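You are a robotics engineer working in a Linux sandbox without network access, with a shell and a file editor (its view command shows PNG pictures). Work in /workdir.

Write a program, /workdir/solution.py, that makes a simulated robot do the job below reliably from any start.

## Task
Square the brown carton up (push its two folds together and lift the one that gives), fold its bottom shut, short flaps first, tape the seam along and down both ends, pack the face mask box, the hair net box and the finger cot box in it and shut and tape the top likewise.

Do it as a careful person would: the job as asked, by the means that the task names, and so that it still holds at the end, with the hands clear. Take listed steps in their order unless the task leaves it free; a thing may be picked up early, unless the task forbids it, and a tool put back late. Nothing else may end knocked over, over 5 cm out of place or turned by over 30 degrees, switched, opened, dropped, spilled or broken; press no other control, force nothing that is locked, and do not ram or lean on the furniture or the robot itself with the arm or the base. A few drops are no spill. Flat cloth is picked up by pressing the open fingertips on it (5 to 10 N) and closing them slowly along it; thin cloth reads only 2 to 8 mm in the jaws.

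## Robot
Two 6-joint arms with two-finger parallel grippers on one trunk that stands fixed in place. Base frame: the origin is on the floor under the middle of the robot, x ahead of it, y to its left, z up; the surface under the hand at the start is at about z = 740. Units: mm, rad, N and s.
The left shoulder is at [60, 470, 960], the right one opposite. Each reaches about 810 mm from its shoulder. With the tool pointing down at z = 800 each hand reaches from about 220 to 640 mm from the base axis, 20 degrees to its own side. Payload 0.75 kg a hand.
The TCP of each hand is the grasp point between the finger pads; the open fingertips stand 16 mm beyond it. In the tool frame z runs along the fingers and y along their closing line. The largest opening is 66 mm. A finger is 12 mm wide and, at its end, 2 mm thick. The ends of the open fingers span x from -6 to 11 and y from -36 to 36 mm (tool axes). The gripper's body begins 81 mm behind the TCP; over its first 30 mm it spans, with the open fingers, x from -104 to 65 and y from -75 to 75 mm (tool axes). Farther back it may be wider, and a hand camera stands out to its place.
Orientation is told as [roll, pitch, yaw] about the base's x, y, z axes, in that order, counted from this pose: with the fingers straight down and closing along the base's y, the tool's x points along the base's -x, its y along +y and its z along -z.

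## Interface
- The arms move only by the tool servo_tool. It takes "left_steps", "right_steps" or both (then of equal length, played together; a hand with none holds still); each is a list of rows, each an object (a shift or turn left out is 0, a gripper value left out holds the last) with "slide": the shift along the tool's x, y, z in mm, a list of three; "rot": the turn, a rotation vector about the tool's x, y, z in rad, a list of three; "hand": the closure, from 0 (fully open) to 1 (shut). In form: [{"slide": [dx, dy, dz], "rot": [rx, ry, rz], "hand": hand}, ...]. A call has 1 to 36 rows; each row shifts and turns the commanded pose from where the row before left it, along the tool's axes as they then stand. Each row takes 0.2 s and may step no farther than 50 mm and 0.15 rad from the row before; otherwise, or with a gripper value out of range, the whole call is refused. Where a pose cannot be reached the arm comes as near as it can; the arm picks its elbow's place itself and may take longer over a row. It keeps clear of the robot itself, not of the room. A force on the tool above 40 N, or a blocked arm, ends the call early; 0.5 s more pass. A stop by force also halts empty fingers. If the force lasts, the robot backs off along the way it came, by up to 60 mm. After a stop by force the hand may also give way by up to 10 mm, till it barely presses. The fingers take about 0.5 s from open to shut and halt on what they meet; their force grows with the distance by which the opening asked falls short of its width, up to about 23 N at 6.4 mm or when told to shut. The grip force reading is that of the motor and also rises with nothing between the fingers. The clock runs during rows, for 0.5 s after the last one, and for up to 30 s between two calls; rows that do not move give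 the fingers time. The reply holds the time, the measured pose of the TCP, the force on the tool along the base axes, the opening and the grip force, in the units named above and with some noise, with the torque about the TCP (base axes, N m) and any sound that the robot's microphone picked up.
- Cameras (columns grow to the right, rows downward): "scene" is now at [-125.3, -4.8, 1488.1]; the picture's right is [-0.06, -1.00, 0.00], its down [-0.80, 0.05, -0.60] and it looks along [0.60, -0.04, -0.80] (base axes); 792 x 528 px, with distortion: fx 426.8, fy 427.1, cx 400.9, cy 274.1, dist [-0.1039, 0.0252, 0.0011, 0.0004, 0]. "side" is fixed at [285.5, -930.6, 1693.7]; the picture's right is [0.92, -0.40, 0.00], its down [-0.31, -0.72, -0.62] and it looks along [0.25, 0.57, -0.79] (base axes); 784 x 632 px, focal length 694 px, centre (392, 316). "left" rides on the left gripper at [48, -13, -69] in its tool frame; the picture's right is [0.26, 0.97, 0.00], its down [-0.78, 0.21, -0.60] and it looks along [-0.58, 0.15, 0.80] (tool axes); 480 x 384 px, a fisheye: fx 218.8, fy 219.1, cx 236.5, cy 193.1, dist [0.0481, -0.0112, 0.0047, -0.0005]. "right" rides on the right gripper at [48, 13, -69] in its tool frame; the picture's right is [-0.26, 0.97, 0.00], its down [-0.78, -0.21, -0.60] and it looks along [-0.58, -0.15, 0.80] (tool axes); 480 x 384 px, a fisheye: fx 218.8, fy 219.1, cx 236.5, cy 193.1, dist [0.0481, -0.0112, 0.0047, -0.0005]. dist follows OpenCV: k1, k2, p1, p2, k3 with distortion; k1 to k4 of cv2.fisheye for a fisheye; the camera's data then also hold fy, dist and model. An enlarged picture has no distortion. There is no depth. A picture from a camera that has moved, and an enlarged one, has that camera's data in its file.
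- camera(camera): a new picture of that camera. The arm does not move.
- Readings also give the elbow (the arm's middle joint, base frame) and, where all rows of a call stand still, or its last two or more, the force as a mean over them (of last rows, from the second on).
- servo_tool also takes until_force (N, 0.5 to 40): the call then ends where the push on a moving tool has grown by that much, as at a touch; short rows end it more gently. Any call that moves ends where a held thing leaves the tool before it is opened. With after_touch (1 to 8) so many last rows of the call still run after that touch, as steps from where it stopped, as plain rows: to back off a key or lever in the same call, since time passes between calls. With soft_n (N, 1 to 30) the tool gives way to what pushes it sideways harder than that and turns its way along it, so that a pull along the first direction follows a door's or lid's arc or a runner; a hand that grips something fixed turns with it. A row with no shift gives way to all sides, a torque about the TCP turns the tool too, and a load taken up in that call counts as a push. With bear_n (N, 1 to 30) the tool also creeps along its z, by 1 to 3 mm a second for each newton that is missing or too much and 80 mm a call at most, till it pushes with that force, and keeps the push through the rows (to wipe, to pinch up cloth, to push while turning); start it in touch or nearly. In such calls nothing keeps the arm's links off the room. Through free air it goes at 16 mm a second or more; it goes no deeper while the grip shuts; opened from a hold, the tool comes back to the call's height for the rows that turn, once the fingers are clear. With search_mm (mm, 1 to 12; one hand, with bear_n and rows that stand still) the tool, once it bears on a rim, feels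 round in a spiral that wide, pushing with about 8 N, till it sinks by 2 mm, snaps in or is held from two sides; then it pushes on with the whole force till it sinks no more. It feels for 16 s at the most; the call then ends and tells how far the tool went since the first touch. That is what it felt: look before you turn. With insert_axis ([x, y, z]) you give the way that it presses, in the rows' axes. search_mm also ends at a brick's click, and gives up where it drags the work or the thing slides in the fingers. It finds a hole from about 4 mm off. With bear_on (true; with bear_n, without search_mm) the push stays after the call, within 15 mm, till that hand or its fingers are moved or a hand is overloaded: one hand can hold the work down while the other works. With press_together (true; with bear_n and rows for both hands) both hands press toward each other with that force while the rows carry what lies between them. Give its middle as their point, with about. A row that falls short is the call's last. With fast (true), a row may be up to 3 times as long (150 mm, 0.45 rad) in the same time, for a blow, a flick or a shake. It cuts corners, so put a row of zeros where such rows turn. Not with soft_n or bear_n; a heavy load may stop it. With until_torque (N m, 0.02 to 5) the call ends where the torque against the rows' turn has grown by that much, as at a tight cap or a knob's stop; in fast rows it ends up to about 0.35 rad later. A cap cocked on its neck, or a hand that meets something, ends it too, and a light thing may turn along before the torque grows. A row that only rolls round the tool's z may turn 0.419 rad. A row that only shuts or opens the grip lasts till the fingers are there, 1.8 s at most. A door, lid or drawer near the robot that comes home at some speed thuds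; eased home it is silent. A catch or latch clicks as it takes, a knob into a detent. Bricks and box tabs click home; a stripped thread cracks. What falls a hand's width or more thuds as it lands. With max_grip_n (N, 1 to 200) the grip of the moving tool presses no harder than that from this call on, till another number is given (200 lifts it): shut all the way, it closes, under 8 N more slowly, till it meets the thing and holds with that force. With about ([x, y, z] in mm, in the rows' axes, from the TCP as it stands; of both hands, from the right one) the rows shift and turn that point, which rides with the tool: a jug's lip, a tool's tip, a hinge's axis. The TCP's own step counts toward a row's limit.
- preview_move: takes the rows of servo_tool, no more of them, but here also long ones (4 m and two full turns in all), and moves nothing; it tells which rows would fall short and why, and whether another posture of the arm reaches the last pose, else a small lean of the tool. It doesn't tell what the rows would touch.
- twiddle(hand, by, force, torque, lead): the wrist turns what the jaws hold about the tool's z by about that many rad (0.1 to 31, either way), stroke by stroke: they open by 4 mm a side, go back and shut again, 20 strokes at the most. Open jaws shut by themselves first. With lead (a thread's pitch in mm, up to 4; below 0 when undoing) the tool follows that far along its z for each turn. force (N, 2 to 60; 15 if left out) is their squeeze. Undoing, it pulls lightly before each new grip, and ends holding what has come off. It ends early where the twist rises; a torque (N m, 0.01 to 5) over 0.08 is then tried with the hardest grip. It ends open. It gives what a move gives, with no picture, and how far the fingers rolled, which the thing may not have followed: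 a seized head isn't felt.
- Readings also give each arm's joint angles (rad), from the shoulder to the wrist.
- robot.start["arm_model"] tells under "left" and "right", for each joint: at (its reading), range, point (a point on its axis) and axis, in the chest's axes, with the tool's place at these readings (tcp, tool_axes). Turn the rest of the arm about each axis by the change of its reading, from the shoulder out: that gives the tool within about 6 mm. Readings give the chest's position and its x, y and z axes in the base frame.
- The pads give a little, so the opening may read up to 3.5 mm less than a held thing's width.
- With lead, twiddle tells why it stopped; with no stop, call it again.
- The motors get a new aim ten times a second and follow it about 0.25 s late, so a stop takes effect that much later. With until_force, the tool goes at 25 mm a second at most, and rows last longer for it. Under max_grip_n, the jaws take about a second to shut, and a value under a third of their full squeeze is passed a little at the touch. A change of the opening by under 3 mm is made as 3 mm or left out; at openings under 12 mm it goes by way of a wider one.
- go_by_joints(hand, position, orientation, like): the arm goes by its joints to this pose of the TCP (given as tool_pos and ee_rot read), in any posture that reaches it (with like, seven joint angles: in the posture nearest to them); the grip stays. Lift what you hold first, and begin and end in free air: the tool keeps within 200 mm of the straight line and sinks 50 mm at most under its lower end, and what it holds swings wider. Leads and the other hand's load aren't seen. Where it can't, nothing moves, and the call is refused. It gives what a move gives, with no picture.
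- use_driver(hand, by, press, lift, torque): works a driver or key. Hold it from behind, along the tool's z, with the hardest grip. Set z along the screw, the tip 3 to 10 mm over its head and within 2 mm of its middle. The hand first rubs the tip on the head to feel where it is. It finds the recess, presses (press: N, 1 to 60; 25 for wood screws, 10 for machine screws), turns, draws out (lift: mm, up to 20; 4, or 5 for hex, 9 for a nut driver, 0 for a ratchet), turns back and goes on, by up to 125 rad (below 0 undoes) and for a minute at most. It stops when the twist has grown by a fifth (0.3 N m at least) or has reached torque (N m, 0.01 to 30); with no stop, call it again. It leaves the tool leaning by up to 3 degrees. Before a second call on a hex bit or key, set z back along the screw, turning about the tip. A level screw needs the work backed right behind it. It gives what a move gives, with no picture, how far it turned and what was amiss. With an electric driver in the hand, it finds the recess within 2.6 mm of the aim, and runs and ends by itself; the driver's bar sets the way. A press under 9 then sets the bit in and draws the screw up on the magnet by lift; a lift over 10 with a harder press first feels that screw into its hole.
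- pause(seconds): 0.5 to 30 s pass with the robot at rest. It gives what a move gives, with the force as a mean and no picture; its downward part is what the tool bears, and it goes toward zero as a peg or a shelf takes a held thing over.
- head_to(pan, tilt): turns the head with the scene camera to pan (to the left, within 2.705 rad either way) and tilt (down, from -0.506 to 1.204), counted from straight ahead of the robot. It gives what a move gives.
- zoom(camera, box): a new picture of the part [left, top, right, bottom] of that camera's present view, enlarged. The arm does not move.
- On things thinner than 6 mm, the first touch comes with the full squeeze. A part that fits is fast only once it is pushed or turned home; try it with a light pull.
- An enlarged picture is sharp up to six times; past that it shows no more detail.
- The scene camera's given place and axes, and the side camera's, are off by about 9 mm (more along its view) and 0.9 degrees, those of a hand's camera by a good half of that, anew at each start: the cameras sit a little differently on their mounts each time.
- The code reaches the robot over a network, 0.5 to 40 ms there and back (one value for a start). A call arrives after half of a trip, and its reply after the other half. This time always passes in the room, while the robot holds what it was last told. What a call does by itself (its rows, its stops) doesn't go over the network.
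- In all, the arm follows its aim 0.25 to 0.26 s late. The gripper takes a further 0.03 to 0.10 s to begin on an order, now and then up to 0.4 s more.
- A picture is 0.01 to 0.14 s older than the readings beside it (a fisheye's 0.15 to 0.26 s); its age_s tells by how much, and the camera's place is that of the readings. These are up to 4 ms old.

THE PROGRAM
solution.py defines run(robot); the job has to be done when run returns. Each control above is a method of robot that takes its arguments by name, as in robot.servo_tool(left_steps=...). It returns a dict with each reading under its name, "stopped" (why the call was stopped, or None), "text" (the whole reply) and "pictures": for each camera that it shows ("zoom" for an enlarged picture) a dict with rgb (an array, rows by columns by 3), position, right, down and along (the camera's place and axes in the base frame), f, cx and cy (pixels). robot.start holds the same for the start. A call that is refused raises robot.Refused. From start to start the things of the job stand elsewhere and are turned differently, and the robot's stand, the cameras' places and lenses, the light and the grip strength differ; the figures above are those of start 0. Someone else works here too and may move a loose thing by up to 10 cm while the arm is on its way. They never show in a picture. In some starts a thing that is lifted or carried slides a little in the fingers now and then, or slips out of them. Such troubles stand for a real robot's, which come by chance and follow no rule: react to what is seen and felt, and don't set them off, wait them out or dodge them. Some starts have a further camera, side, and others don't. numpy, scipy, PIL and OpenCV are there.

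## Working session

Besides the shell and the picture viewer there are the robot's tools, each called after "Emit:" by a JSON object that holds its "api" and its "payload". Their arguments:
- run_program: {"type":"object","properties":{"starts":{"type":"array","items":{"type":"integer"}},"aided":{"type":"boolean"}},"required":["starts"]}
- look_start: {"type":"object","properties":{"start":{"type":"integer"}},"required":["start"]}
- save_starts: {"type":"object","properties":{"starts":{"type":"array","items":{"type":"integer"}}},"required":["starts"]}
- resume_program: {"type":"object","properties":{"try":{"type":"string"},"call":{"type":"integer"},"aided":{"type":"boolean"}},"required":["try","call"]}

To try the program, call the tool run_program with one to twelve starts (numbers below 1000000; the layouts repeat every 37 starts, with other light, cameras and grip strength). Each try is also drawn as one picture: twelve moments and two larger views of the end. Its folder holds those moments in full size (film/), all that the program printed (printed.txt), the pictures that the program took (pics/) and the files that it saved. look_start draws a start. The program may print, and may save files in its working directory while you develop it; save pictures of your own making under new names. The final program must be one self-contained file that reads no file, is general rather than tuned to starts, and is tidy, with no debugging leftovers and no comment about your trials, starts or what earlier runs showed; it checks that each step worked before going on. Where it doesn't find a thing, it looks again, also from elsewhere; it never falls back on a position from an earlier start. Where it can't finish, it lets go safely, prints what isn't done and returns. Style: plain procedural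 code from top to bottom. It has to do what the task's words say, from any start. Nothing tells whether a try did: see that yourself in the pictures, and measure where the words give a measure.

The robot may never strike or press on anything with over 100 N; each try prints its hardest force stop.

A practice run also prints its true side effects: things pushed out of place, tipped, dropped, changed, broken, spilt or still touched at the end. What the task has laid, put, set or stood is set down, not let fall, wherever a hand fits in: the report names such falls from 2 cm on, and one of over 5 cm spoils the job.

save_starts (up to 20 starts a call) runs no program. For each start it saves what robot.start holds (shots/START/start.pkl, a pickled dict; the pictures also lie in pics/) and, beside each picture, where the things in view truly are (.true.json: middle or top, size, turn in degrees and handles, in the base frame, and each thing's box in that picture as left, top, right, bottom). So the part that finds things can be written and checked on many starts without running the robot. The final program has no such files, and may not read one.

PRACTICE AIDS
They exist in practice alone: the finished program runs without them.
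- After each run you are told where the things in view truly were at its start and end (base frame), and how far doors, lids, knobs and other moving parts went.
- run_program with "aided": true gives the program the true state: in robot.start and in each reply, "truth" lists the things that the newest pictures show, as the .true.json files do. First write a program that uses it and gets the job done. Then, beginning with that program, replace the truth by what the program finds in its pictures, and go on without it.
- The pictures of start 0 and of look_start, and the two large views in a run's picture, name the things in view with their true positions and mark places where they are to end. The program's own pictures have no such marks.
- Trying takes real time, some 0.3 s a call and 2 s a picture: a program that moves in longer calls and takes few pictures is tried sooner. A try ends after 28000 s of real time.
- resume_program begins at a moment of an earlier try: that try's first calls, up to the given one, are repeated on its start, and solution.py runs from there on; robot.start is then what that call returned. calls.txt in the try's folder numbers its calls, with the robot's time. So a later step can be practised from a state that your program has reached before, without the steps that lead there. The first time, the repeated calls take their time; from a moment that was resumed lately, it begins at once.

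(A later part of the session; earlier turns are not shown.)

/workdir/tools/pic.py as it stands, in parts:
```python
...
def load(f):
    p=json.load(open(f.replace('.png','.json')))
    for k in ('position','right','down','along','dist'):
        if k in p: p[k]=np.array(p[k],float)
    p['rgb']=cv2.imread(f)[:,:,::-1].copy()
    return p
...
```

```bash
cd /workdir; ls; wc -l dev/*.py tools/*.py
```

```text
__pycache__
dev
mk.sh
pics
runs
shots
solution.py
start0
tools
view
  290 dev/base.py
  225 dev/base_v1.py
   36 dev/cal.py
   75 dev/dbg.py
   20 dev/e1.py
   33 dev/e2.py
   25 dev/e3.py
   27 dev/e4.py
   22 dev/e5.py
   20 dev/e6.py
   18 dev/e7.py
   22 dev/e8.py
  121 dev/fit0.py
   34 dev/gun0.py
   20 tools/calfit.py
   35 tools/calmod.py
   53 tools/dry.py
   18 tools/mont.py
   16 tools/ov.py
   22 tools/pic.py
   13 tools/res.py
    6 tools/sh.py
 1151 total
```

```bash
cd /workdir; cat dev/base.py; cat dev/dbg.py
```

```text
import math
import numpy as np
import cv2
from scipy.spatial.transform import Rotation
from scipy.optimize import least_squares

S = {}
HANDS = ('left', 'right')
SIDE = {'left': 1.0, 'right': -1.0}
DOWN = np.diag([-1.0, 1.0, -1.0])
X, Y, Z = np.eye(3)
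TABLE = 740.0
LIMITS = np.array([[-3.054, 3.054], [-1.815, 1.221], [0.035, 3.106], [-3.054, 3.054], [-1.832, 2.199], [-3.054, 3.054]])
GIVE = np.array([0.0, 2.6, 3.0, 12.0, 11.0, 12.0]) / 1000
DRAG = np.array([1.5, 6.0, 5.0, 1.5, 1.5, 3.0]) / 1000


class Failed(Exception):
    pass


# ---------------------------------------------------------------- geometry

def vec(*a):
    return np.array(a, float)


def unit(v):
    v = np.asarray(v, float)
    return v / np.linalg.norm(v)


def rotm(v):
    return cv2.Rodrigues(np.asarray(v, float))[0]


def rotv(R):
    return Rotation.from_matrix(R).as_rotvec()


def turn(axis, deg):
    return rotm(unit(axis) * math.radians(deg))


def frame(z, y=None, x=None):
    """Tool axes with the fingers along z, and y or x as near to the given direction as can be."""
    z = unit(z)
    x = unit(np.cross(y, z)) if y is not None else unit(x - z * np.dot(x, z))
    return np.column_stack([x, np.cross(z, x), z])


def between(a, b, t):
    return a[0] + (b[0] - a[0]) * t, a[1] @ rotm(rotv(a[1].T @ b[1]) * t)


def rows_needed(a, b, step, spin):
    return max(1, math.ceil(max(np.linalg.norm(b[0] - a[0]) / step, np.linalg.norm(rotv(a[1].T @ b[1])) / spin) - 1e-6))


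def tip(p, R, off=(2.5, 0, 16)):
    """The pose that puts a point of the tool, by default the fingertips' middle, at p."""
    return np.asarray(p, float) - R @ np.array(off, float), R


# ---------------------------------------------------------------- the arms' kinematics

def arm_points(hand, q):
    """Shoulder, elbow, wrist, TCP, tool axes and joint axes for six joint angles."""
    s = -SIDE[hand]
    shoulder = vec(60, 470 * SIDE[hand], 960)
    upper = rotm(Z * s * q[0]) @ rotm(Y * q[1])
    elbow = shoulder + upper @ vec(59.55, 0, 300)
    fore = upper @ rotm(Y * (q[2] - math.pi / 2))
    wrist = elbow + fore[:, 0] * 300
    bent = fore @ rotm(X * s * q[3]) @ rotm(Y * q[4])
    R = bent @ rotm(X * s * q[5])
    tool = np.column_stack([-R[:, 2], R[:, 1], R[:, 0]])
    axes = np.array([Z * s, upper[:, 1], upper[:, 1], fore[:, 0] * s, bent[:, 1], bent[:, 0] * s])
    return shoulder, elbow, wrist, wrist + 199.8 * tool[:, 2], tool, axes


def tool_at(hand, q):
    return arm_points(hand, q)[3:5]


def arm_joints(hand, p, R, like=None):
    """Joint angles for a pose, with the elbow up and the wrist nearest to like; None if out of reach."""
    s = -SIDE[hand]
    w = p - 199.8 * R[:, 2] - vec(60, 470 * SIDE[hand], 960)
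    az, r = math.atan2(w[1], w[0]), math.hypot(w[0], w[1])
    d, a = np.linalg.norm(w), 305.85
    if not 60 < d < a + 300:
        return None
    q1 = math.atan2(r, w[2]) - math.acos((a * a + d * d - 300 ** 2) / (2 * a * d)) - 0.19595
    q2 = math.pi - math.acos((a * a + 300 ** 2 - d * d) / (2 * a * 300)) + 0.19595
    M = (rotm(Z * az) @ rotm(Y * (q1 + q2 - math.pi / 2))).T @ np.column_stack([R[:, 2], R[:, 1], -R[:, 0]])
    q4 = math.acos(np.clip(M[0, 0], -1, 1))
    both = [vec(s * az, q1, q2, s * math.atan2(k * M[1, 0], -k * M[2, 0]), k * q4, s * math.atan2(k * M[0, 1], k * M[0, 2])) for k in (1, -1)]
    return both[0] if like is None else min(both, key=lambda q: np.abs(q - like).sum())


def sag(hand, q):
    """How far the soft joints give under the weight of the arm and its load."""
    shoulder, elbow, wrist, p, R, axes = arm_points(hand, q)
    mass, centre = S['load'][hand]
    weights = [(0.8, shoulder * 0.3 + elbow * 0.7, 1), (0.73, elbow * 0.45 + wrist * 0.55, 2), (0.12, wrist + R[:, 2] * 45, 4),
               (0.6, p + R @ vec(-10, 0, -100), 5), (mass, p + R @ centre, 5)]
    torque = np.zeros(6)
    for m, c, last in weights:
        arms = c - np.array([shoulder, shoulder, elbow, wrist, wrist, wrist])
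        torque[:last + 1] += (m * 0.00981 * (arms[:, 0] * axes[:, 1] - arms[:, 1] * axes[:, 0]))[:last + 1]
    return GIVE * torque


# ---------------------------------------------------------------- readings and motion

def take(reply):
    if 'left_tool_pos' in reply:
        S['last'] = reply
    log_reply(reply)
    return reply


def read_pose(hand):
    r = S['last']
    return np.array(r[hand + '_tool_pos'], float), Rotation.from_euler('xyz', r[hand + '_ee_rot']).as_matrix() @ DOWN


def joints(hand):
    """The true joint angles: the readings with their calibrated offsets."""
    return np.delete(np.array(S['last'][hand + '_joint angles'], float), 2) + S['bias'][hand]


def pose(hand):
    return tool_at(hand, joints(hand))


def force(hand):
    return np.array(S['last'][hand + '_wrist_force'], float)


def width(hand):
    return S['last'][hand + '_grip_width']


def aim(hand):
    return tool_at(hand, S['q'][hand])


def resync(hand):
    """Takes the arm's present place as its aim, as the servo does after a stop."""
    S['q'][hand], S['sent'][hand], S['lead'][hand] = joints(hand), read_pose(hand), np.zeros(6)


def begin(robot):
    S.update(robot=robot, last=robot.start, q={}, sent={}, lead={})
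    S['bias'] = {h: np.zeros(6) for h in HANDS}
    S['mount'] = {h: np.zeros(6) for h in HANDS}
    S['load'] = {h: (0.0, np.zeros(3)) for h in HANDS}
    for h in HANDS:
        resync(h)


def jump(hand, q):
    """Goes by the joints to true joint angles, which also ties the servo's aim to ours."""
    order = q - S['bias'][hand] - sag(hand, q)
    p, R = tool_at(hand, order)
    rpy = Rotation.from_matrix(R @ DOWN).as_euler('xyz')
    S['q'][hand], S['sent'][hand], S['lead'][hand] = q, (p, R), np.zeros(6)
    take(S['robot'].go_by_joints(hand=hand, position=p.tolist(), orientation=rpy.tolist(), like=np.insert(order, 2, 0).tolist()))


def drive(ways, grip=None, **options):
    """Plays equally long lists of true joint angles, allowing for offsets, sag and friction. Returns why it stopped."""
    orders = {}
    for h, way in ways.items():
        orders[h] = [S['sent'][h]]
        for q in way:
            change = q - S['q'][h]
            limit = np.maximum(DRAG, np.abs(S['lead'][h]) - 0.2 * np.abs(change).max())
            S['lead'][h], S['q'][h] = np.clip(S['lead'][h] + 2 * change, -limit, limit), q
            orders[h].append(tool_at(h, q - S['bias'][h] - sag(h, q) + S['lead'][h]))
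    rows = {h: [] for h in ways}
    for k in range(len(next(iter(ways.values())))):
        n = max(rows_needed(o[k], o[k + 1], 49, 0.148) for o in orders.values())
        for h, o in orders.items():
            for i in range(n):
                (p, R), (p2, R2) = between(o[k], o[k + 1], i / n), between(o[k], o[k + 1], (i + 1) / n)
                rows[h].append({'slide': (R.T @ (p2 - p)).tolist(), 'rot': rotv(R.T @ R2).tolist()})
    for h in ways:
        S['sent'][h] = orders[h][-1]
        if grip and h in grip:
            rows[h][0]['hand'] = float(np.clip(1 - grip[h] / 66, 0, 1))
    total = len(next(iter(rows.values())))
    size = math.ceil(total / math.ceil(total / 36))
    for first in range(0, total, size):
        reply = take(S['robot'].servo_tool(**{h + '_steps': r[first:first + size] for h, r in rows.items()}, **options))
        if reply['stopped']:
            for h in ways:
                resync(h)
            return reply['stopped']
    return None


def move(left=None, right=None, step=35, spin=0.13, rest=0, **options):
    """Takes the hands along straight lines through lists of poses (p, R), in step with each other."""
    goals = {h: list(w) for h, w in (('left', left), ('right', right)) if w is not None}
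    at = {h: aim(h) for h in goals}
    ways = {h: [S['q'][h]] for h in goals}
    for k in range(max(len(w) for w in goals.values())):
        to = {h: w[min(k, len(w) - 1)] for h, w in goals.items()}
        n = max(rows_needed(at[h], to[h], step, spin) for h in goals)
        for h in goals:
            for i in range(n):
                q = arm_joints(h, *between(at[h], to[h], (i + 1) / n), ways[h][-1])
                if q is None:
                    raise Failed('the %s hand cannot reach %s' % (h, np.round(to[h][0])))
                ways[h].append(q)
        at = to
    return drive({h: w[1:] + w[-1:] * rest for h, w in ways.items()}, **options)


def go(hand, *poses, grip=None, **options):
    return move(**{hand: poses}, grip=None if grip is None else {hand: grip}, **options)


def glide(left=None, right=None, pace=0.09, rest=0, **options):
    """Takes the arms along straight lines in joint space through lists of joint angles."""
    goals = {h: list(w) for h, w in (('left', left), ('right', right)) if w is not None}
    ways = {h: [S['q'][h]] for h in goals}
    for k in range(max(len(w) for w in goals.values())):
        legs = {h: (ways[h][-1], w[min(k, len(w) - 1)]) for h, w in goals.items()}
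        n = max(1, math.ceil(max(np.abs((b - a) * vec(1, 1, 1, 0.7, 0.8, 0.7)).max() for a, b in legs.values()) / pace))
        for h, (a, b) in legs.items():
            ways[h] += [a + (b - a) * (i + 1) / n for i in range(n)]
    return drive({h: w[1:] + w[-1:] * rest for h, w in ways.items()}, **options)


def jaws(hand, opening, **options):
    return drive({hand: [S['q'][hand]]}, grip={hand: opening}, **options)


def settle(*hands, within=1.5):
    """Nudges free hands till they rest where they are aimed."""
    for _ in range(4):
        off = [h for h in hands if np.linalg.norm(pose(h)[0] - aim(h)[0]) > within]
        if not off:
            return
        for h in off:
            S['lead'][h] = np.clip(S['lead'][h] + np.clip(arm_joints(h, *aim(h), joints(h)) - joints(h), -0.02, 0.02) * 0.9, -0.035, 0.035)
        drive({h: [S['q'][h]] * 2 for h in off})


# ---------------------------------------------------------------- cameras

def project(pic, P):
    """Pixels of base-frame points in a picture."""
    d = (np.asarray(P, float) - pic['position']) @ np.array([pic['right'], pic['down'], pic['along']]).T
    k = pic.get('dist')
    if pic.get('model') == 'fisheye':
        r = np.hypot(d[..., 0], d[..., 1]) + 1e-9
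        t = np.arctan2(r, d[..., 2])
        s = t * (1 + k[0] * t ** 2 + k[1] * t ** 4 + k[2] * t ** 6 + k[3] * t ** 8) / r
        x, y = d[..., 0] * s, d[..., 1] * s
    else:
        x, y = d[..., 0] / d[..., 2], d[..., 1] / d[..., 2]
        if k is not None:
            r2 = x * x + y * y
            s = 1 + k[0] * r2 + k[1] * r2 ** 2 + k[4] * r2 ** 3
            x, y = x * s + 2 * k[2] * x * y + k[3] * (r2 + 2 * x * x), y * s + k[2] * (r2 + 2 * y * y) + 2 * k[3] * x * y
    return np.stack([pic['cx'] + pic['f'] * x, pic['cy'] + pic.get('fy', pic['f']) * y], -1)


def rays(pic, uv):
    """Unit directions, in the base frame, of pixels."""
    uv = np.asarray(uv, float)
    flat = uv.reshape(-1, 1, 2)
    K = np.array([[pic['f'], 0, pic['cx']], [0, pic.get('fy', pic['f']), pic['cy']], [0, 0, 1]])
    if pic.get('model') == 'fisheye':
        xy = cv2.fisheye.undistortPoints(flat, K, np.array(pic['dist'], float))
    else:
        xy = cv2.undistortPoints(flat, K, np.array(pic.get('dist', np.zeros(5)), float))
    d = np.column_stack([xy.reshape(-1, 2), np.ones(len(flat))]) @ np.array([pic['right'], pic['down'], pic['along']])
    return (d / np.linalg.norm(d, axis=1, keepdims=True)).reshape(uv.shape[:-1] + (3,))


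def on_level(pic, uv, z):
    d = rays(pic, uv)
    return pic['position'] + d * ((z - pic['position'][2]) / d[..., 2:])


import pickle, os
LOG = []
np.set_printoptions(suppress=True, linewidth=200)
CAL = {11: {'left': ([-2.5, 3.5, 3.8, -.6, .4, 0], [-.76, .08, -.77, 1.17, 2.25, 2.62]), 'right': ([.3, .1, -8, -.1, .2, -.1], [-.15, -.21, .19, .71, -.04, -4.69])},
       36: {'left': ([5, -.9, -1.4, -.1, -.5, .1], [.33, .66, -.87, -.75, .37, -.86]), 'right': ([2.5, 4.1, -8.2, 0, -.4, 0], [.53, -.33, .62, -.02, -1.82, 2.93])},
       33: {'left': ([.4, 1.7, -4.4, .1, -.7, -.1], [-1.18, -.37, -.09, 3.51, .57, -.05]), 'right': ([-3, 5.2, 3.2, .6, -.2, .1], [2.34, -.94, 1.34, -5.34, -2.64, 1.6])}}


def use_cal(n):
    for h in HANDS:
        S['mount'][h], S['bias'][h] = vec(*CAL[n][h][0]), np.radians(CAL[n][h][1])
        resync(h)


def log_reply(r):
    S['n'] = S.get('n', 0) + 1
    LOG.append(({k: v for k, v in r.items() if k != 'pictures'}, None, pickle.dumps({k: v for k, v in S.items() if k not in ('robot', 'last', 'pics', 'truth')})))
    if 'truth' in r:
        S['truth'] = r['truth']
    if r.get('stopped'):
        print('STOP', S['n'], r['stopped'])
    for k in r:
        if 'sound' in k or 'short' in k:
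            print('NOTE', S['n'], k, r[k])


def snap(cam, box=None):
    r = take(S['robot'].camera(camera=cam) if box is None else S['robot'].zoom(camera=cam, box=[int(v) for v in box]))
    return r['pictures'][cam if box is None else 'zoom']


def truth(name=None):
    t = {x['name'].replace('brown carton ', ''): x for x in S.get('truth', [])}
    return t if name is None else t.get(name)


def angles():
    t = truth()
    return ' '.join('%s=%.0f' % (''.join(w[0] for w in n.split()[:2]), x['now']) for n, x in sorted(t.items()) if 'now' in x)


def st(tag, hands=HANDS):
    out = '%d %s' % (S.get('n', 0), tag)
    for h in hands:
        p, R = pose(h)
        out += ' | %s p%s e%s r%.1f F%s w%.0f' % (h[0], np.round(p).astype(int), np.round(p - aim(h)[0]).astype(int), np.degrees(np.linalg.norm(rotv(R @ aim(h)[1].T))), np.round(force(h)).astype(int), width(h))
    print(' '.join(out.split()).replace('[ ', '['))


def save_log():
    pickle.dump(LOG, open('log.pkl', 'wb'))


def view(c, half=170, cam='side'):
    if 'cam_' + cam not in S:
        S['cam_' + cam] = {k: v for k, v in (S['robot'].start.get('pictures', {}).get(cam) or snap(cam)).items() if k != 'rgb'}
    u = project(S['cam_' + cam], c)
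    return snap(cam, [max(0, u[0] - half), max(0, u[1] - half * 0.8), min(784, u[0] + half), min(632 if cam == 'side' else 528, u[1] + half * 0.8)])


def restore(robot):
    import base64
    S.update(pickle.loads(base64.b64decode(STATE)))
    S['robot'], S['last'] = robot, robot.start
    if 'left_tool_pos' not in robot.start:
        S['last'] = pickle.loads(base64.b64decode(LAST))


def run(robot):
    try:
        test(robot)
    finally:
        save_log()
```

```bash
cd /workdir; cat dev/fit0.py dev/gun0.py dev/e8.py dev/e2.py; cat tools/dry.py tools/res.py mk.sh
```

```text
LONG, SHORT, HALF, FLAP, CARD = 240.0, 170.0, 51.0, 86.0, 3.5


def slab(centre, axes, half):
    return np.asarray(centre, float), np.asarray(axes, float), np.asarray(half, float)


def carton_slabs(shear, folds=np.zeros(8)):
    """Walls and flaps in the carton's own axes: x along the long walls, z from bottom to top, origin in the middle."""
    d = vec(math.cos(math.radians(shear)), math.sin(math.radians(shear)), 0)
    parts = []
    for k, (along, across, length, half) in enumerate(((X, -d * SHORT, LONG, HALF), (d, X * LONG, SHORT, HALF - 4), (-X, d * SHORT, LONG, HALF), (-d, -X * LONG, SHORT, HALF - 4))):
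        out = np.cross(along, Z)
        mid = across / 2 + out * CARD / 2
        parts.append(slab(mid, [along, Z, out], [length / 2, half, CARD / 2]))
        for e, end in enumerate((-1, 1)):
            a = math.radians(folds[4 * e + k])
            up = end * Z * math.cos(a) - out * math.sin(a)
            parts.append(slab(mid + end * half * Z + up * FLAP / 2, [along, up, np.cross(along, up)], [length / 2 - 4, FLAP / 2, CARD / 2]))
    return parts


def placed(parts, p, R):
    return [(p + R @ c, A @ R.T, h) for c, A, h in parts]


EDGES = [(ax, s, t) for ax in range(3) for s in (-1, 1) for t in (-1, 1)]


def edge_layout(parts, gap):
    """For each sample on the slabs' edges: its slab, its place in that slab and the edge's axis."""
    rows = []
    for i, (c, A, h) in enumerate(parts):
        for ax, s, t in EDGES:
            n = int(2 * h[ax] / gap)
            for k in range(n):
                rows.append([i, ax, *np.roll([(k + 0.5) / n * 2 - 1, s, t], ax)])
    rows = np.array(rows)
    return rows[:, 0].astype(int), rows[:, 1].astype(int), rows[:, 2:]


def edge_points(parts, layout):
    i, ax, local = layout
    C, A, H = (np.array(v)[i] for v in zip(*parts))
    return C + np.einsum('ni,nij->nj', local * H, A), A[np.arange(len(i)), ax]


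def hits(parts, eye, d):
    """Distance along each ray to the nearest slab, infinite where it meets none."""
    C, A, H = (np.array(v) for v in zip(*parts))
    o = np.einsum('mij,mj->mi', A, eye - C)
    e = np.einsum('mij,nj->nmi', A, d) + 1e-12
    a, b = (-H - o) / e, (H - o) / e
    near, far = np.minimum(a, b).max(-1), np.maximum(a, b).min(-1)
    return np.where((near < far) & (near > 0), near, np.inf).min(1)


def outline(parts, layout, pic):
    """Samples on the silhouette, with their pixels and outward normals."""
    P, T = edge_points(parts, layout)
    eye = pic['position']
    side = np.cross(P - eye, T)
    side /= np.linalg.norm(side, axis=1, keepdims=True) + 1e-9
    free = [np.isinf(hits(parts, eye, P + side * s - eye)) for s in (0.3, -0.3)]
    side[free[1]] *= -1
    keep = (free[0] != free[1]) & np.isinf(hits(parts, eye, P + side * 6 - eye)) & ((P - eye) @ pic['along'] > 20)
    u = project(pic, P)
    t = project(pic, P + T) - u
    n = np.column_stack([-t[:, 1], t[:, 0]]) / (np.linalg.norm(t, axis=1, keepdims=True) + 1e-9)
    n *= np.sign(((project(pic, P + side) - u) * n).sum(1))[:, None]
    h, w = pic['rgb'].shape[:2]
    keep &= (u[:, 0] > 3) & (u[:, 0] < w - 4) & (u[:, 1] > 3) & (u[:, 1] < h - 4)
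    return np.flatnonzero(keep), u[keep], n[keep]


def sample(image, uv):
    return cv2.remap(image, uv[..., 0].astype(np.float32), uv[..., 1].astype(np.float32), cv2.INTER_LINEAR, borderMode=cv2.BORDER_REPLICATE)


def brown_maps(pic):
    rgb = cv2.GaussianBlur(pic['rgb'].astype(np.float32), (0, 0), 0.8)
    r, g, b = np.moveaxis(rgb, -1, 0)
    return (r - b) / (r + g + b + 40), rgb.mean(-1)


def seek_edges(maps, u, n, reach):
    """Along each normal, the nearest good step from card to something pale; NaN where there is none."""
    s = np.arange(-reach - 7, reach + 7.1, 0.5)
    uv = u[:, None] + n[:, None] * s[None, :, None]
    warm, light = sample(maps[0], uv), sample(maps[1], uv)
    k = np.arange(14, len(s) - 14)
    step = warm[:, k - 3] - warm[:, k + 3]
    good = (warm[:, k - 10] - warm[:, k + 12] > 0.05) & (light[:, k + 12] > 0.62 * light[:, k - 10]) & (warm[:, k - 10] < 0.3)
    score = np.where(good, step * np.exp(-0.5 * (s[k] / reach) ** 2), 0)
    best = score.argmax(1)
    rows = np.arange(len(u))
    a, b, c = (step[rows, np.clip(best + j, 0, len(k) - 1)] for j in (-1, 0, 1))
    fine = np.clip(0.25 * (a - c) / np.minimum(a - 2 * b + c, -1e-6), -0.5, 0.5)
    return np.where(score[rows, best] > 0.025, s[k][best] + fine, np.nan)


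def moved(pic, x):
    """A camera shifted by x[:3] and turned about itself by x[3:] degrees."""
    R = rotm(np.radians(x[3:6]))
    return dict(pic, position=pic['position'] + x[:3], **{k: R @ pic[k] for k in ('right', 'down', 'along')})


def fit_camera(pic, parts, x=np.zeros(6), reaches=(45, 30, 18, 10, 6, 4, 3)):
    layout = edge_layout(parts, 10)
    maps = brown_maps(pic)
    P = edge_points(parts, layout)[0]
    for reach in reaches:
        i, u, n = outline(parts, layout, moved(pic, x))
        d = seek_edges(maps, u, n, reach)
        ok = ~np.isnan(d)
        i, u, n = i[ok], (u + n * d[:, None])[ok], n[ok]
        f = lambda x: np.r_[((project(moved(pic, x), P[i]) - u) * n).sum(1), x[:3] / 15 * reach / 8, x[3:] / 5 * reach / 8]
        r = least_squares(f, x, loss='cauchy', f_scale=reach / 4, max_nfev=15)
        x = r.x
    res = r.fun[:len(i)]
    return x, r.jac.T @ r.jac, (np.abs(res) < 1).sum(), len(ok), np.median(np.abs(res)), u
ROLLER = vec(105, -57, 0)


def gunframe(t, a):
    a = math.radians(a)
    u = -Z * math.cos(a) + t * math.sin(a)
    w = np.cross(Z, t)
    return np.column_stack([u, np.cross(w, u), w])


def held(roller, G):
    return roller + G @ (S['PG'] - ROLLER), G @ S['RG']


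def roller():
    p, R = pose('right')
    return (p + R @ S['RG'].T @ (ROLLER - S['PG'])).round().astype(int).tolist()


def in_hand(update=False):
    t = truth('red tape gun')
    if not t:
        return None
    p, R = pose('right')
    G = R @ S['RG'].T
    c, h = G.T @ (vec(*t['centre']) - p) + S['PG'], G.T @ (vec(*t['handles'][0]) - p) + S['PG']
    d = c - h
    pitch, yaw = math.degrees(math.atan2(-d[2], math.hypot(d[0], d[1]))), math.degrees(math.atan2(d[1], d[0])) - 10.3
    if update:
        M = turn(Y, pitch)
        S['PG'] = vec(-127.5, -27, 0) + M.T @ (S['PG'] - h)
        S['RG'] = M.T @ S['RG']
    return 'slip', (h - vec(-127.5, -27, 0)).round().tolist(), round(pitch), round(yaw)

def wall():
    t = truth()
    return ' '.join('%s%s' % (n[:1], [int(v) for v in t[n]['centre']]) for n in ('left wall', 'back wall') if n in t) + ' a=%s' % (t['left wall']['now'] if 'left wall' in t else None)


def test(robot):
    begin(robot); use_cal(11)
    L, e = vec(353, -15, TABLE), -Y
    RL, RR = frame(e * 0.8 - Z, x=-X), frame(-Z, x=e)
    at = lambda s, z: L + e * s + Z * z
    jump('left', arm_joints('left', *tip(at(-20, 120), RL)))
    jump('right', arm_joints('right', *tip(at(430, 120), RR)))
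    move([tip(at(-20, 25), RL)], [tip(at(430, 25), RR)], grip={'left': 0, 'right': 40})
    settle(*HANDS); st('above')
    move([tip(at(-20, 1), RL)], [tip(at(430, 3), RR)], step=8, rest=1); st('down')
    move([tip(at(8, 1), RL)], [tip(at(402, 3), RR)], step=5, rest=1); st('push ' + wall())
    arc = lambda a, d: tip(at(240 + d + 170 * math.cos(math.radians(a)), -8 + 170 * math.sin(math.radians(a))), RR)
    for a, d in ((8, -8), (15, -8), (30, -4)):
        move([tip(at(8, 1), RL)], [arc(a, d)], step=5); st('a%d %s' % (a, wall()))
    for a, d in ((45, 4), (60, 10), (75, 12), (88, 12)):
        move([tip(at(0, 1), RL)], [arc(a, d)], step=8); st('a%d %s' % (a, wall()))
    view(at(150, 90), 150)
def wall():
    t = truth()
    for n in ('left wall', 'right wall'):
        if n in t:
            return t[n]['now'], t[n]['pivot']


def run(robot):
    begin(robot)
    V = [('V2', frame(vec(0, -0.8, -1), x=-X), frame(vec(0, 0.0, -1), x=-Y), 0, 40, 742, 742),
         ('V3', frame(vec(0, -0.8, -1), x=-X), frame(vec(0, 0.5, -1), x=-X), 0, 0, 742, 747),
         ('V4', frame(vec(0, -0.8, -1), x=-X), frame(vec(0, 0.0, -1), x=-X), 0, 0, 742, 742),
         ('V5', frame(vec(0, -0.3, -1), x=-X), frame(vec(0, 0.0, -1), x=-X), 0, 0, 742, 742)]
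    for name, RL, RR, gl, gr, zl, zr in V:
        snap('side')
        t = truth('left wall')
        o = vec(*t['pivot'][:2], 0); a = -unit(vec(*t['axis'][:2], 0)); b = np.cross(Z, a)
        L = lambda d, z: tip(o + b * (170 + d) + Z * z, RL)
        Rr = lambda d, z: tip(o - b * (240 + d) + Z * z, RR)
        move([L(25, 800)], [Rr(25, 800)], grip={'left': gl, 'right': gr})
        move([L(20, zl)], [Rr(22, zr)], step=10, rest=2)
        st(name)
        for d, z in ((0, 0), (-8, 0), (-10, 12), (-14, 20), (-20, 28), (-26, 36)):
            stop = move([L(d * 0.7, zl)], [Rr(d, zr + z)], step=4, rest=2)
            if d < -8: st('d%d %s' % (d, wall()))
            if stop or wall()[0] > 6: break
        view(vec(353, -200, 780), 200)
        if wall()[0] > 4:
            break
        move([L(-5, zl)], [Rr(-5, zr + 2)], step=6)
        move([L(20, 750)], [Rr(20, 750)], step=6)
        move([L(20, 800)], [Rr(20, 800)])
    save_log()
"""Kinematic dry run of solution.py: dry.py START | dry.py RUN CALL"""
import sys,pickle,glob,io,contextlib,os,traceback,numpy as np
from scipy.spatial.transform import Rotation
N={}; exec(compile(open('/workdir/solution.py').read(),'solution.py','exec'),N)
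os.chdir('/tmp')
class Fake:
    Refused=ValueError
    def __init__(s):
        s.truth=[]
        if len(sys.argv)>2:
            run=glob.glob('/workdir/runs/'+sys.argv[1]+'*')[0]; n=int(run.split('start')[-1])%37
            for l in pickle.load(open(run+'/log.pkl','rb')):
                if 'left_tool_pos' in l[0]: s.start=l[0]
                if l[0].get('truth'): s.truth=l[0]['truth']
                if pickle.loads(l[2])['n']==int(sys.argv[2]): break
            s.pics=pickle.load(open(f'/workdir/shots/{n}/start.pkl','rb'))['pictures']; s.sent=dict(pickle.loads(l[2])['sent'])
        else:
            s.start=pickle.load(open(f'/workdir/shots/{int(sys.argv[1])%37}/start.pkl','rb')); s.pics=s.start['pictures']; s.sent=None
            import json
            T={}
            for f in glob.glob(f'/workdir/shots/{int(sys.argv[1])%37}/pics/*.true.json'):
                for t in json.load(open(f))['things']: T[t['name']]=t
            s.truth=s.start['truth']=list(T.values())
        s.r={k:v for k,v in s.start.items() if k!='pictures'}; s.n=0; s.t=0; s.warned=set()
        if s.sent is None: s.sent={h:(np.array(s.r[h+'_tool_pos']),Rotation.from_euler('xyz',s.r[h+'_ee_rot']).as_matrix()@N['DOWN']) for h in N['HANDS']}
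    def reply(s,**k): s.n+=1; return dict(s.r,stopped=None,truth=s.truth,**k)
    def warn(s,m):
        if (s.n,m[:12]) not in s.warned: s.warned.add((s.n,m[:12])); print('DRY call',N['S'].get('n',0)+1,m,file=sys.stderr)
    def servo_tool(s,**k):
        for h in N['HANDS']:
            rows=k.get(h+'_steps',[])
            for row in rows:
                p,R=s.sent[h]; p=p+R@np.array(row.get('slide',[0,0,0])); R=R@N['rotm'](row.get('rot',[0,0,0])); s.sent[h]=(p,R)
                q0=np.delete(s.r[h+'_joint angles'],2); q=N['arm_joints'](h,p,R,q0)
                if q is None: s.warn(h+' reach'); continue
                if (q<N['LIMITS'][:,0]).any() or (q>N['LIMITS'][:,1]).any(): s.warn(h+' limit %s'%q.round(2))
                if np.abs(q-q0).max()>.45: s.warn(h+' jump %s %s'%(q0.round(2),q.round(2)))
                s.r[h+'_joint angles']=list(np.insert(q,2,0)); s.r[h+'_tool_pos']=list(p); s.r[h+'_ee_rot']=list(Rotation.from_matrix(R@N['DOWN']).as_euler('xyz'))
                if 'hand' in row: s.r[h+'_grip_width']=66*(1-row['hand'])
        s.t+=.5+.2*max(len(k.get(h+'_steps',[])) for h in N['HANDS'])
        return s.reply()
    def go_by_joints(s,hand,position,orientation,like):
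        s.sent[hand]=(np.array(position),Rotation.from_euler('xyz',orientation).as_matrix()@N['DOWN']); s.r[hand+'_joint angles']=like
        return s.servo_tool(**{hand+'_steps':[{}]})
    def camera(s,camera): return s.reply(pictures={camera:s.pics[camera]})
    def zoom(s,camera,box): return s.reply(pictures={'zoom':s.pics[camera]})
    def pause(s,**k): return s.reply()
    def head_to(s,**k): return s.reply()
f=Fake()
try:
    with contextlib.redirect_stdout(io.StringIO()): N['run'](f)
    print('dry ok',f.n,'calls %.0f s'%f.t)
except Exception: print(''.join(traceback.format_exc().splitlines(True)[-9:])[-900:])
import sys,pickle,base64,subprocess,glob
run,call=sys.argv[1],int(sys.argv[2])
run=glob.glob('/workdir/runs/'+run+'*')[0]
L=pickle.load(open(run+'/log.pkl','rb'))
st=None
for i,l in enumerate(L):
    s=pickle.loads(l[2]) if len(l)>2 else {'aim':l[1],'n':i+1}
    if 'left_tool_pos' in l[0]: last=l[0]
    if s['n']==call: st=s; break
subprocess.run(['/workdir/mk.sh']+sys.argv[3:])
open('/workdir/solution.py','a').write('\nSTATE = %r\nLAST = %r\n'%(base64.b64encode(pickle.dumps(st)),base64.b64encode(pickle.dumps(last))))
print(run.split('/')[-1],call)
subprocess.run(['python3','/workdir/tools/dry.py',sys.argv[1],sys.argv[2]])
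#!/bin/bash
cd /workdir; cat dev/base.py dev/dbg.py "$@" > solution.py; python3 -m py_compile solution.py
```

View /workdir/start0/pics/000_scene.png

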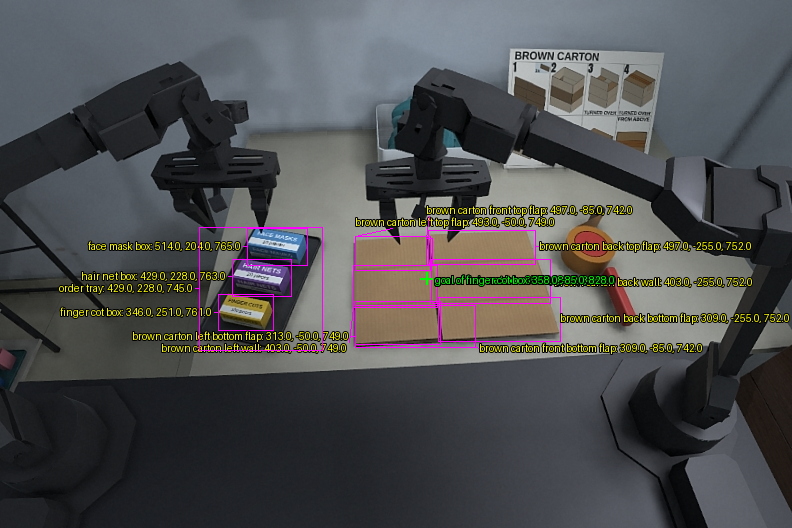

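View /workdir/start0/pics/000_side.png

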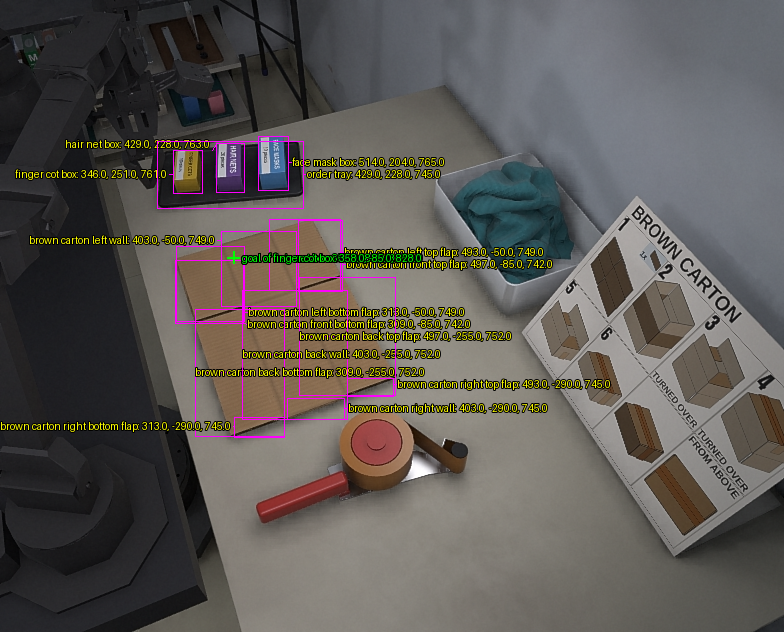

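```bash
cd /workdir; ls runs; ls runs/026_start11; cat shots/0/pics/*scene*.true.json | python3 -c "import json,sys; [print(x) for x in json.load(sys.stdin)]" | cut -c1-600
```

```text
003_start0
004_start0
005_start9
006_start1
007_start0
008_start9
009_start0
010_start9
011_start9
012_start9
013_start9
014_start9
015_start9
016_start9
017_start9
018_start9
019_start33
020_start11
020_start33
020_start36
021_start33
022_start33
023_start33
024_start33
025_start33
026_start11
calls.txt
film
film.png
log.pkl
pics
printed.txt
solution.py
time_s
things
```

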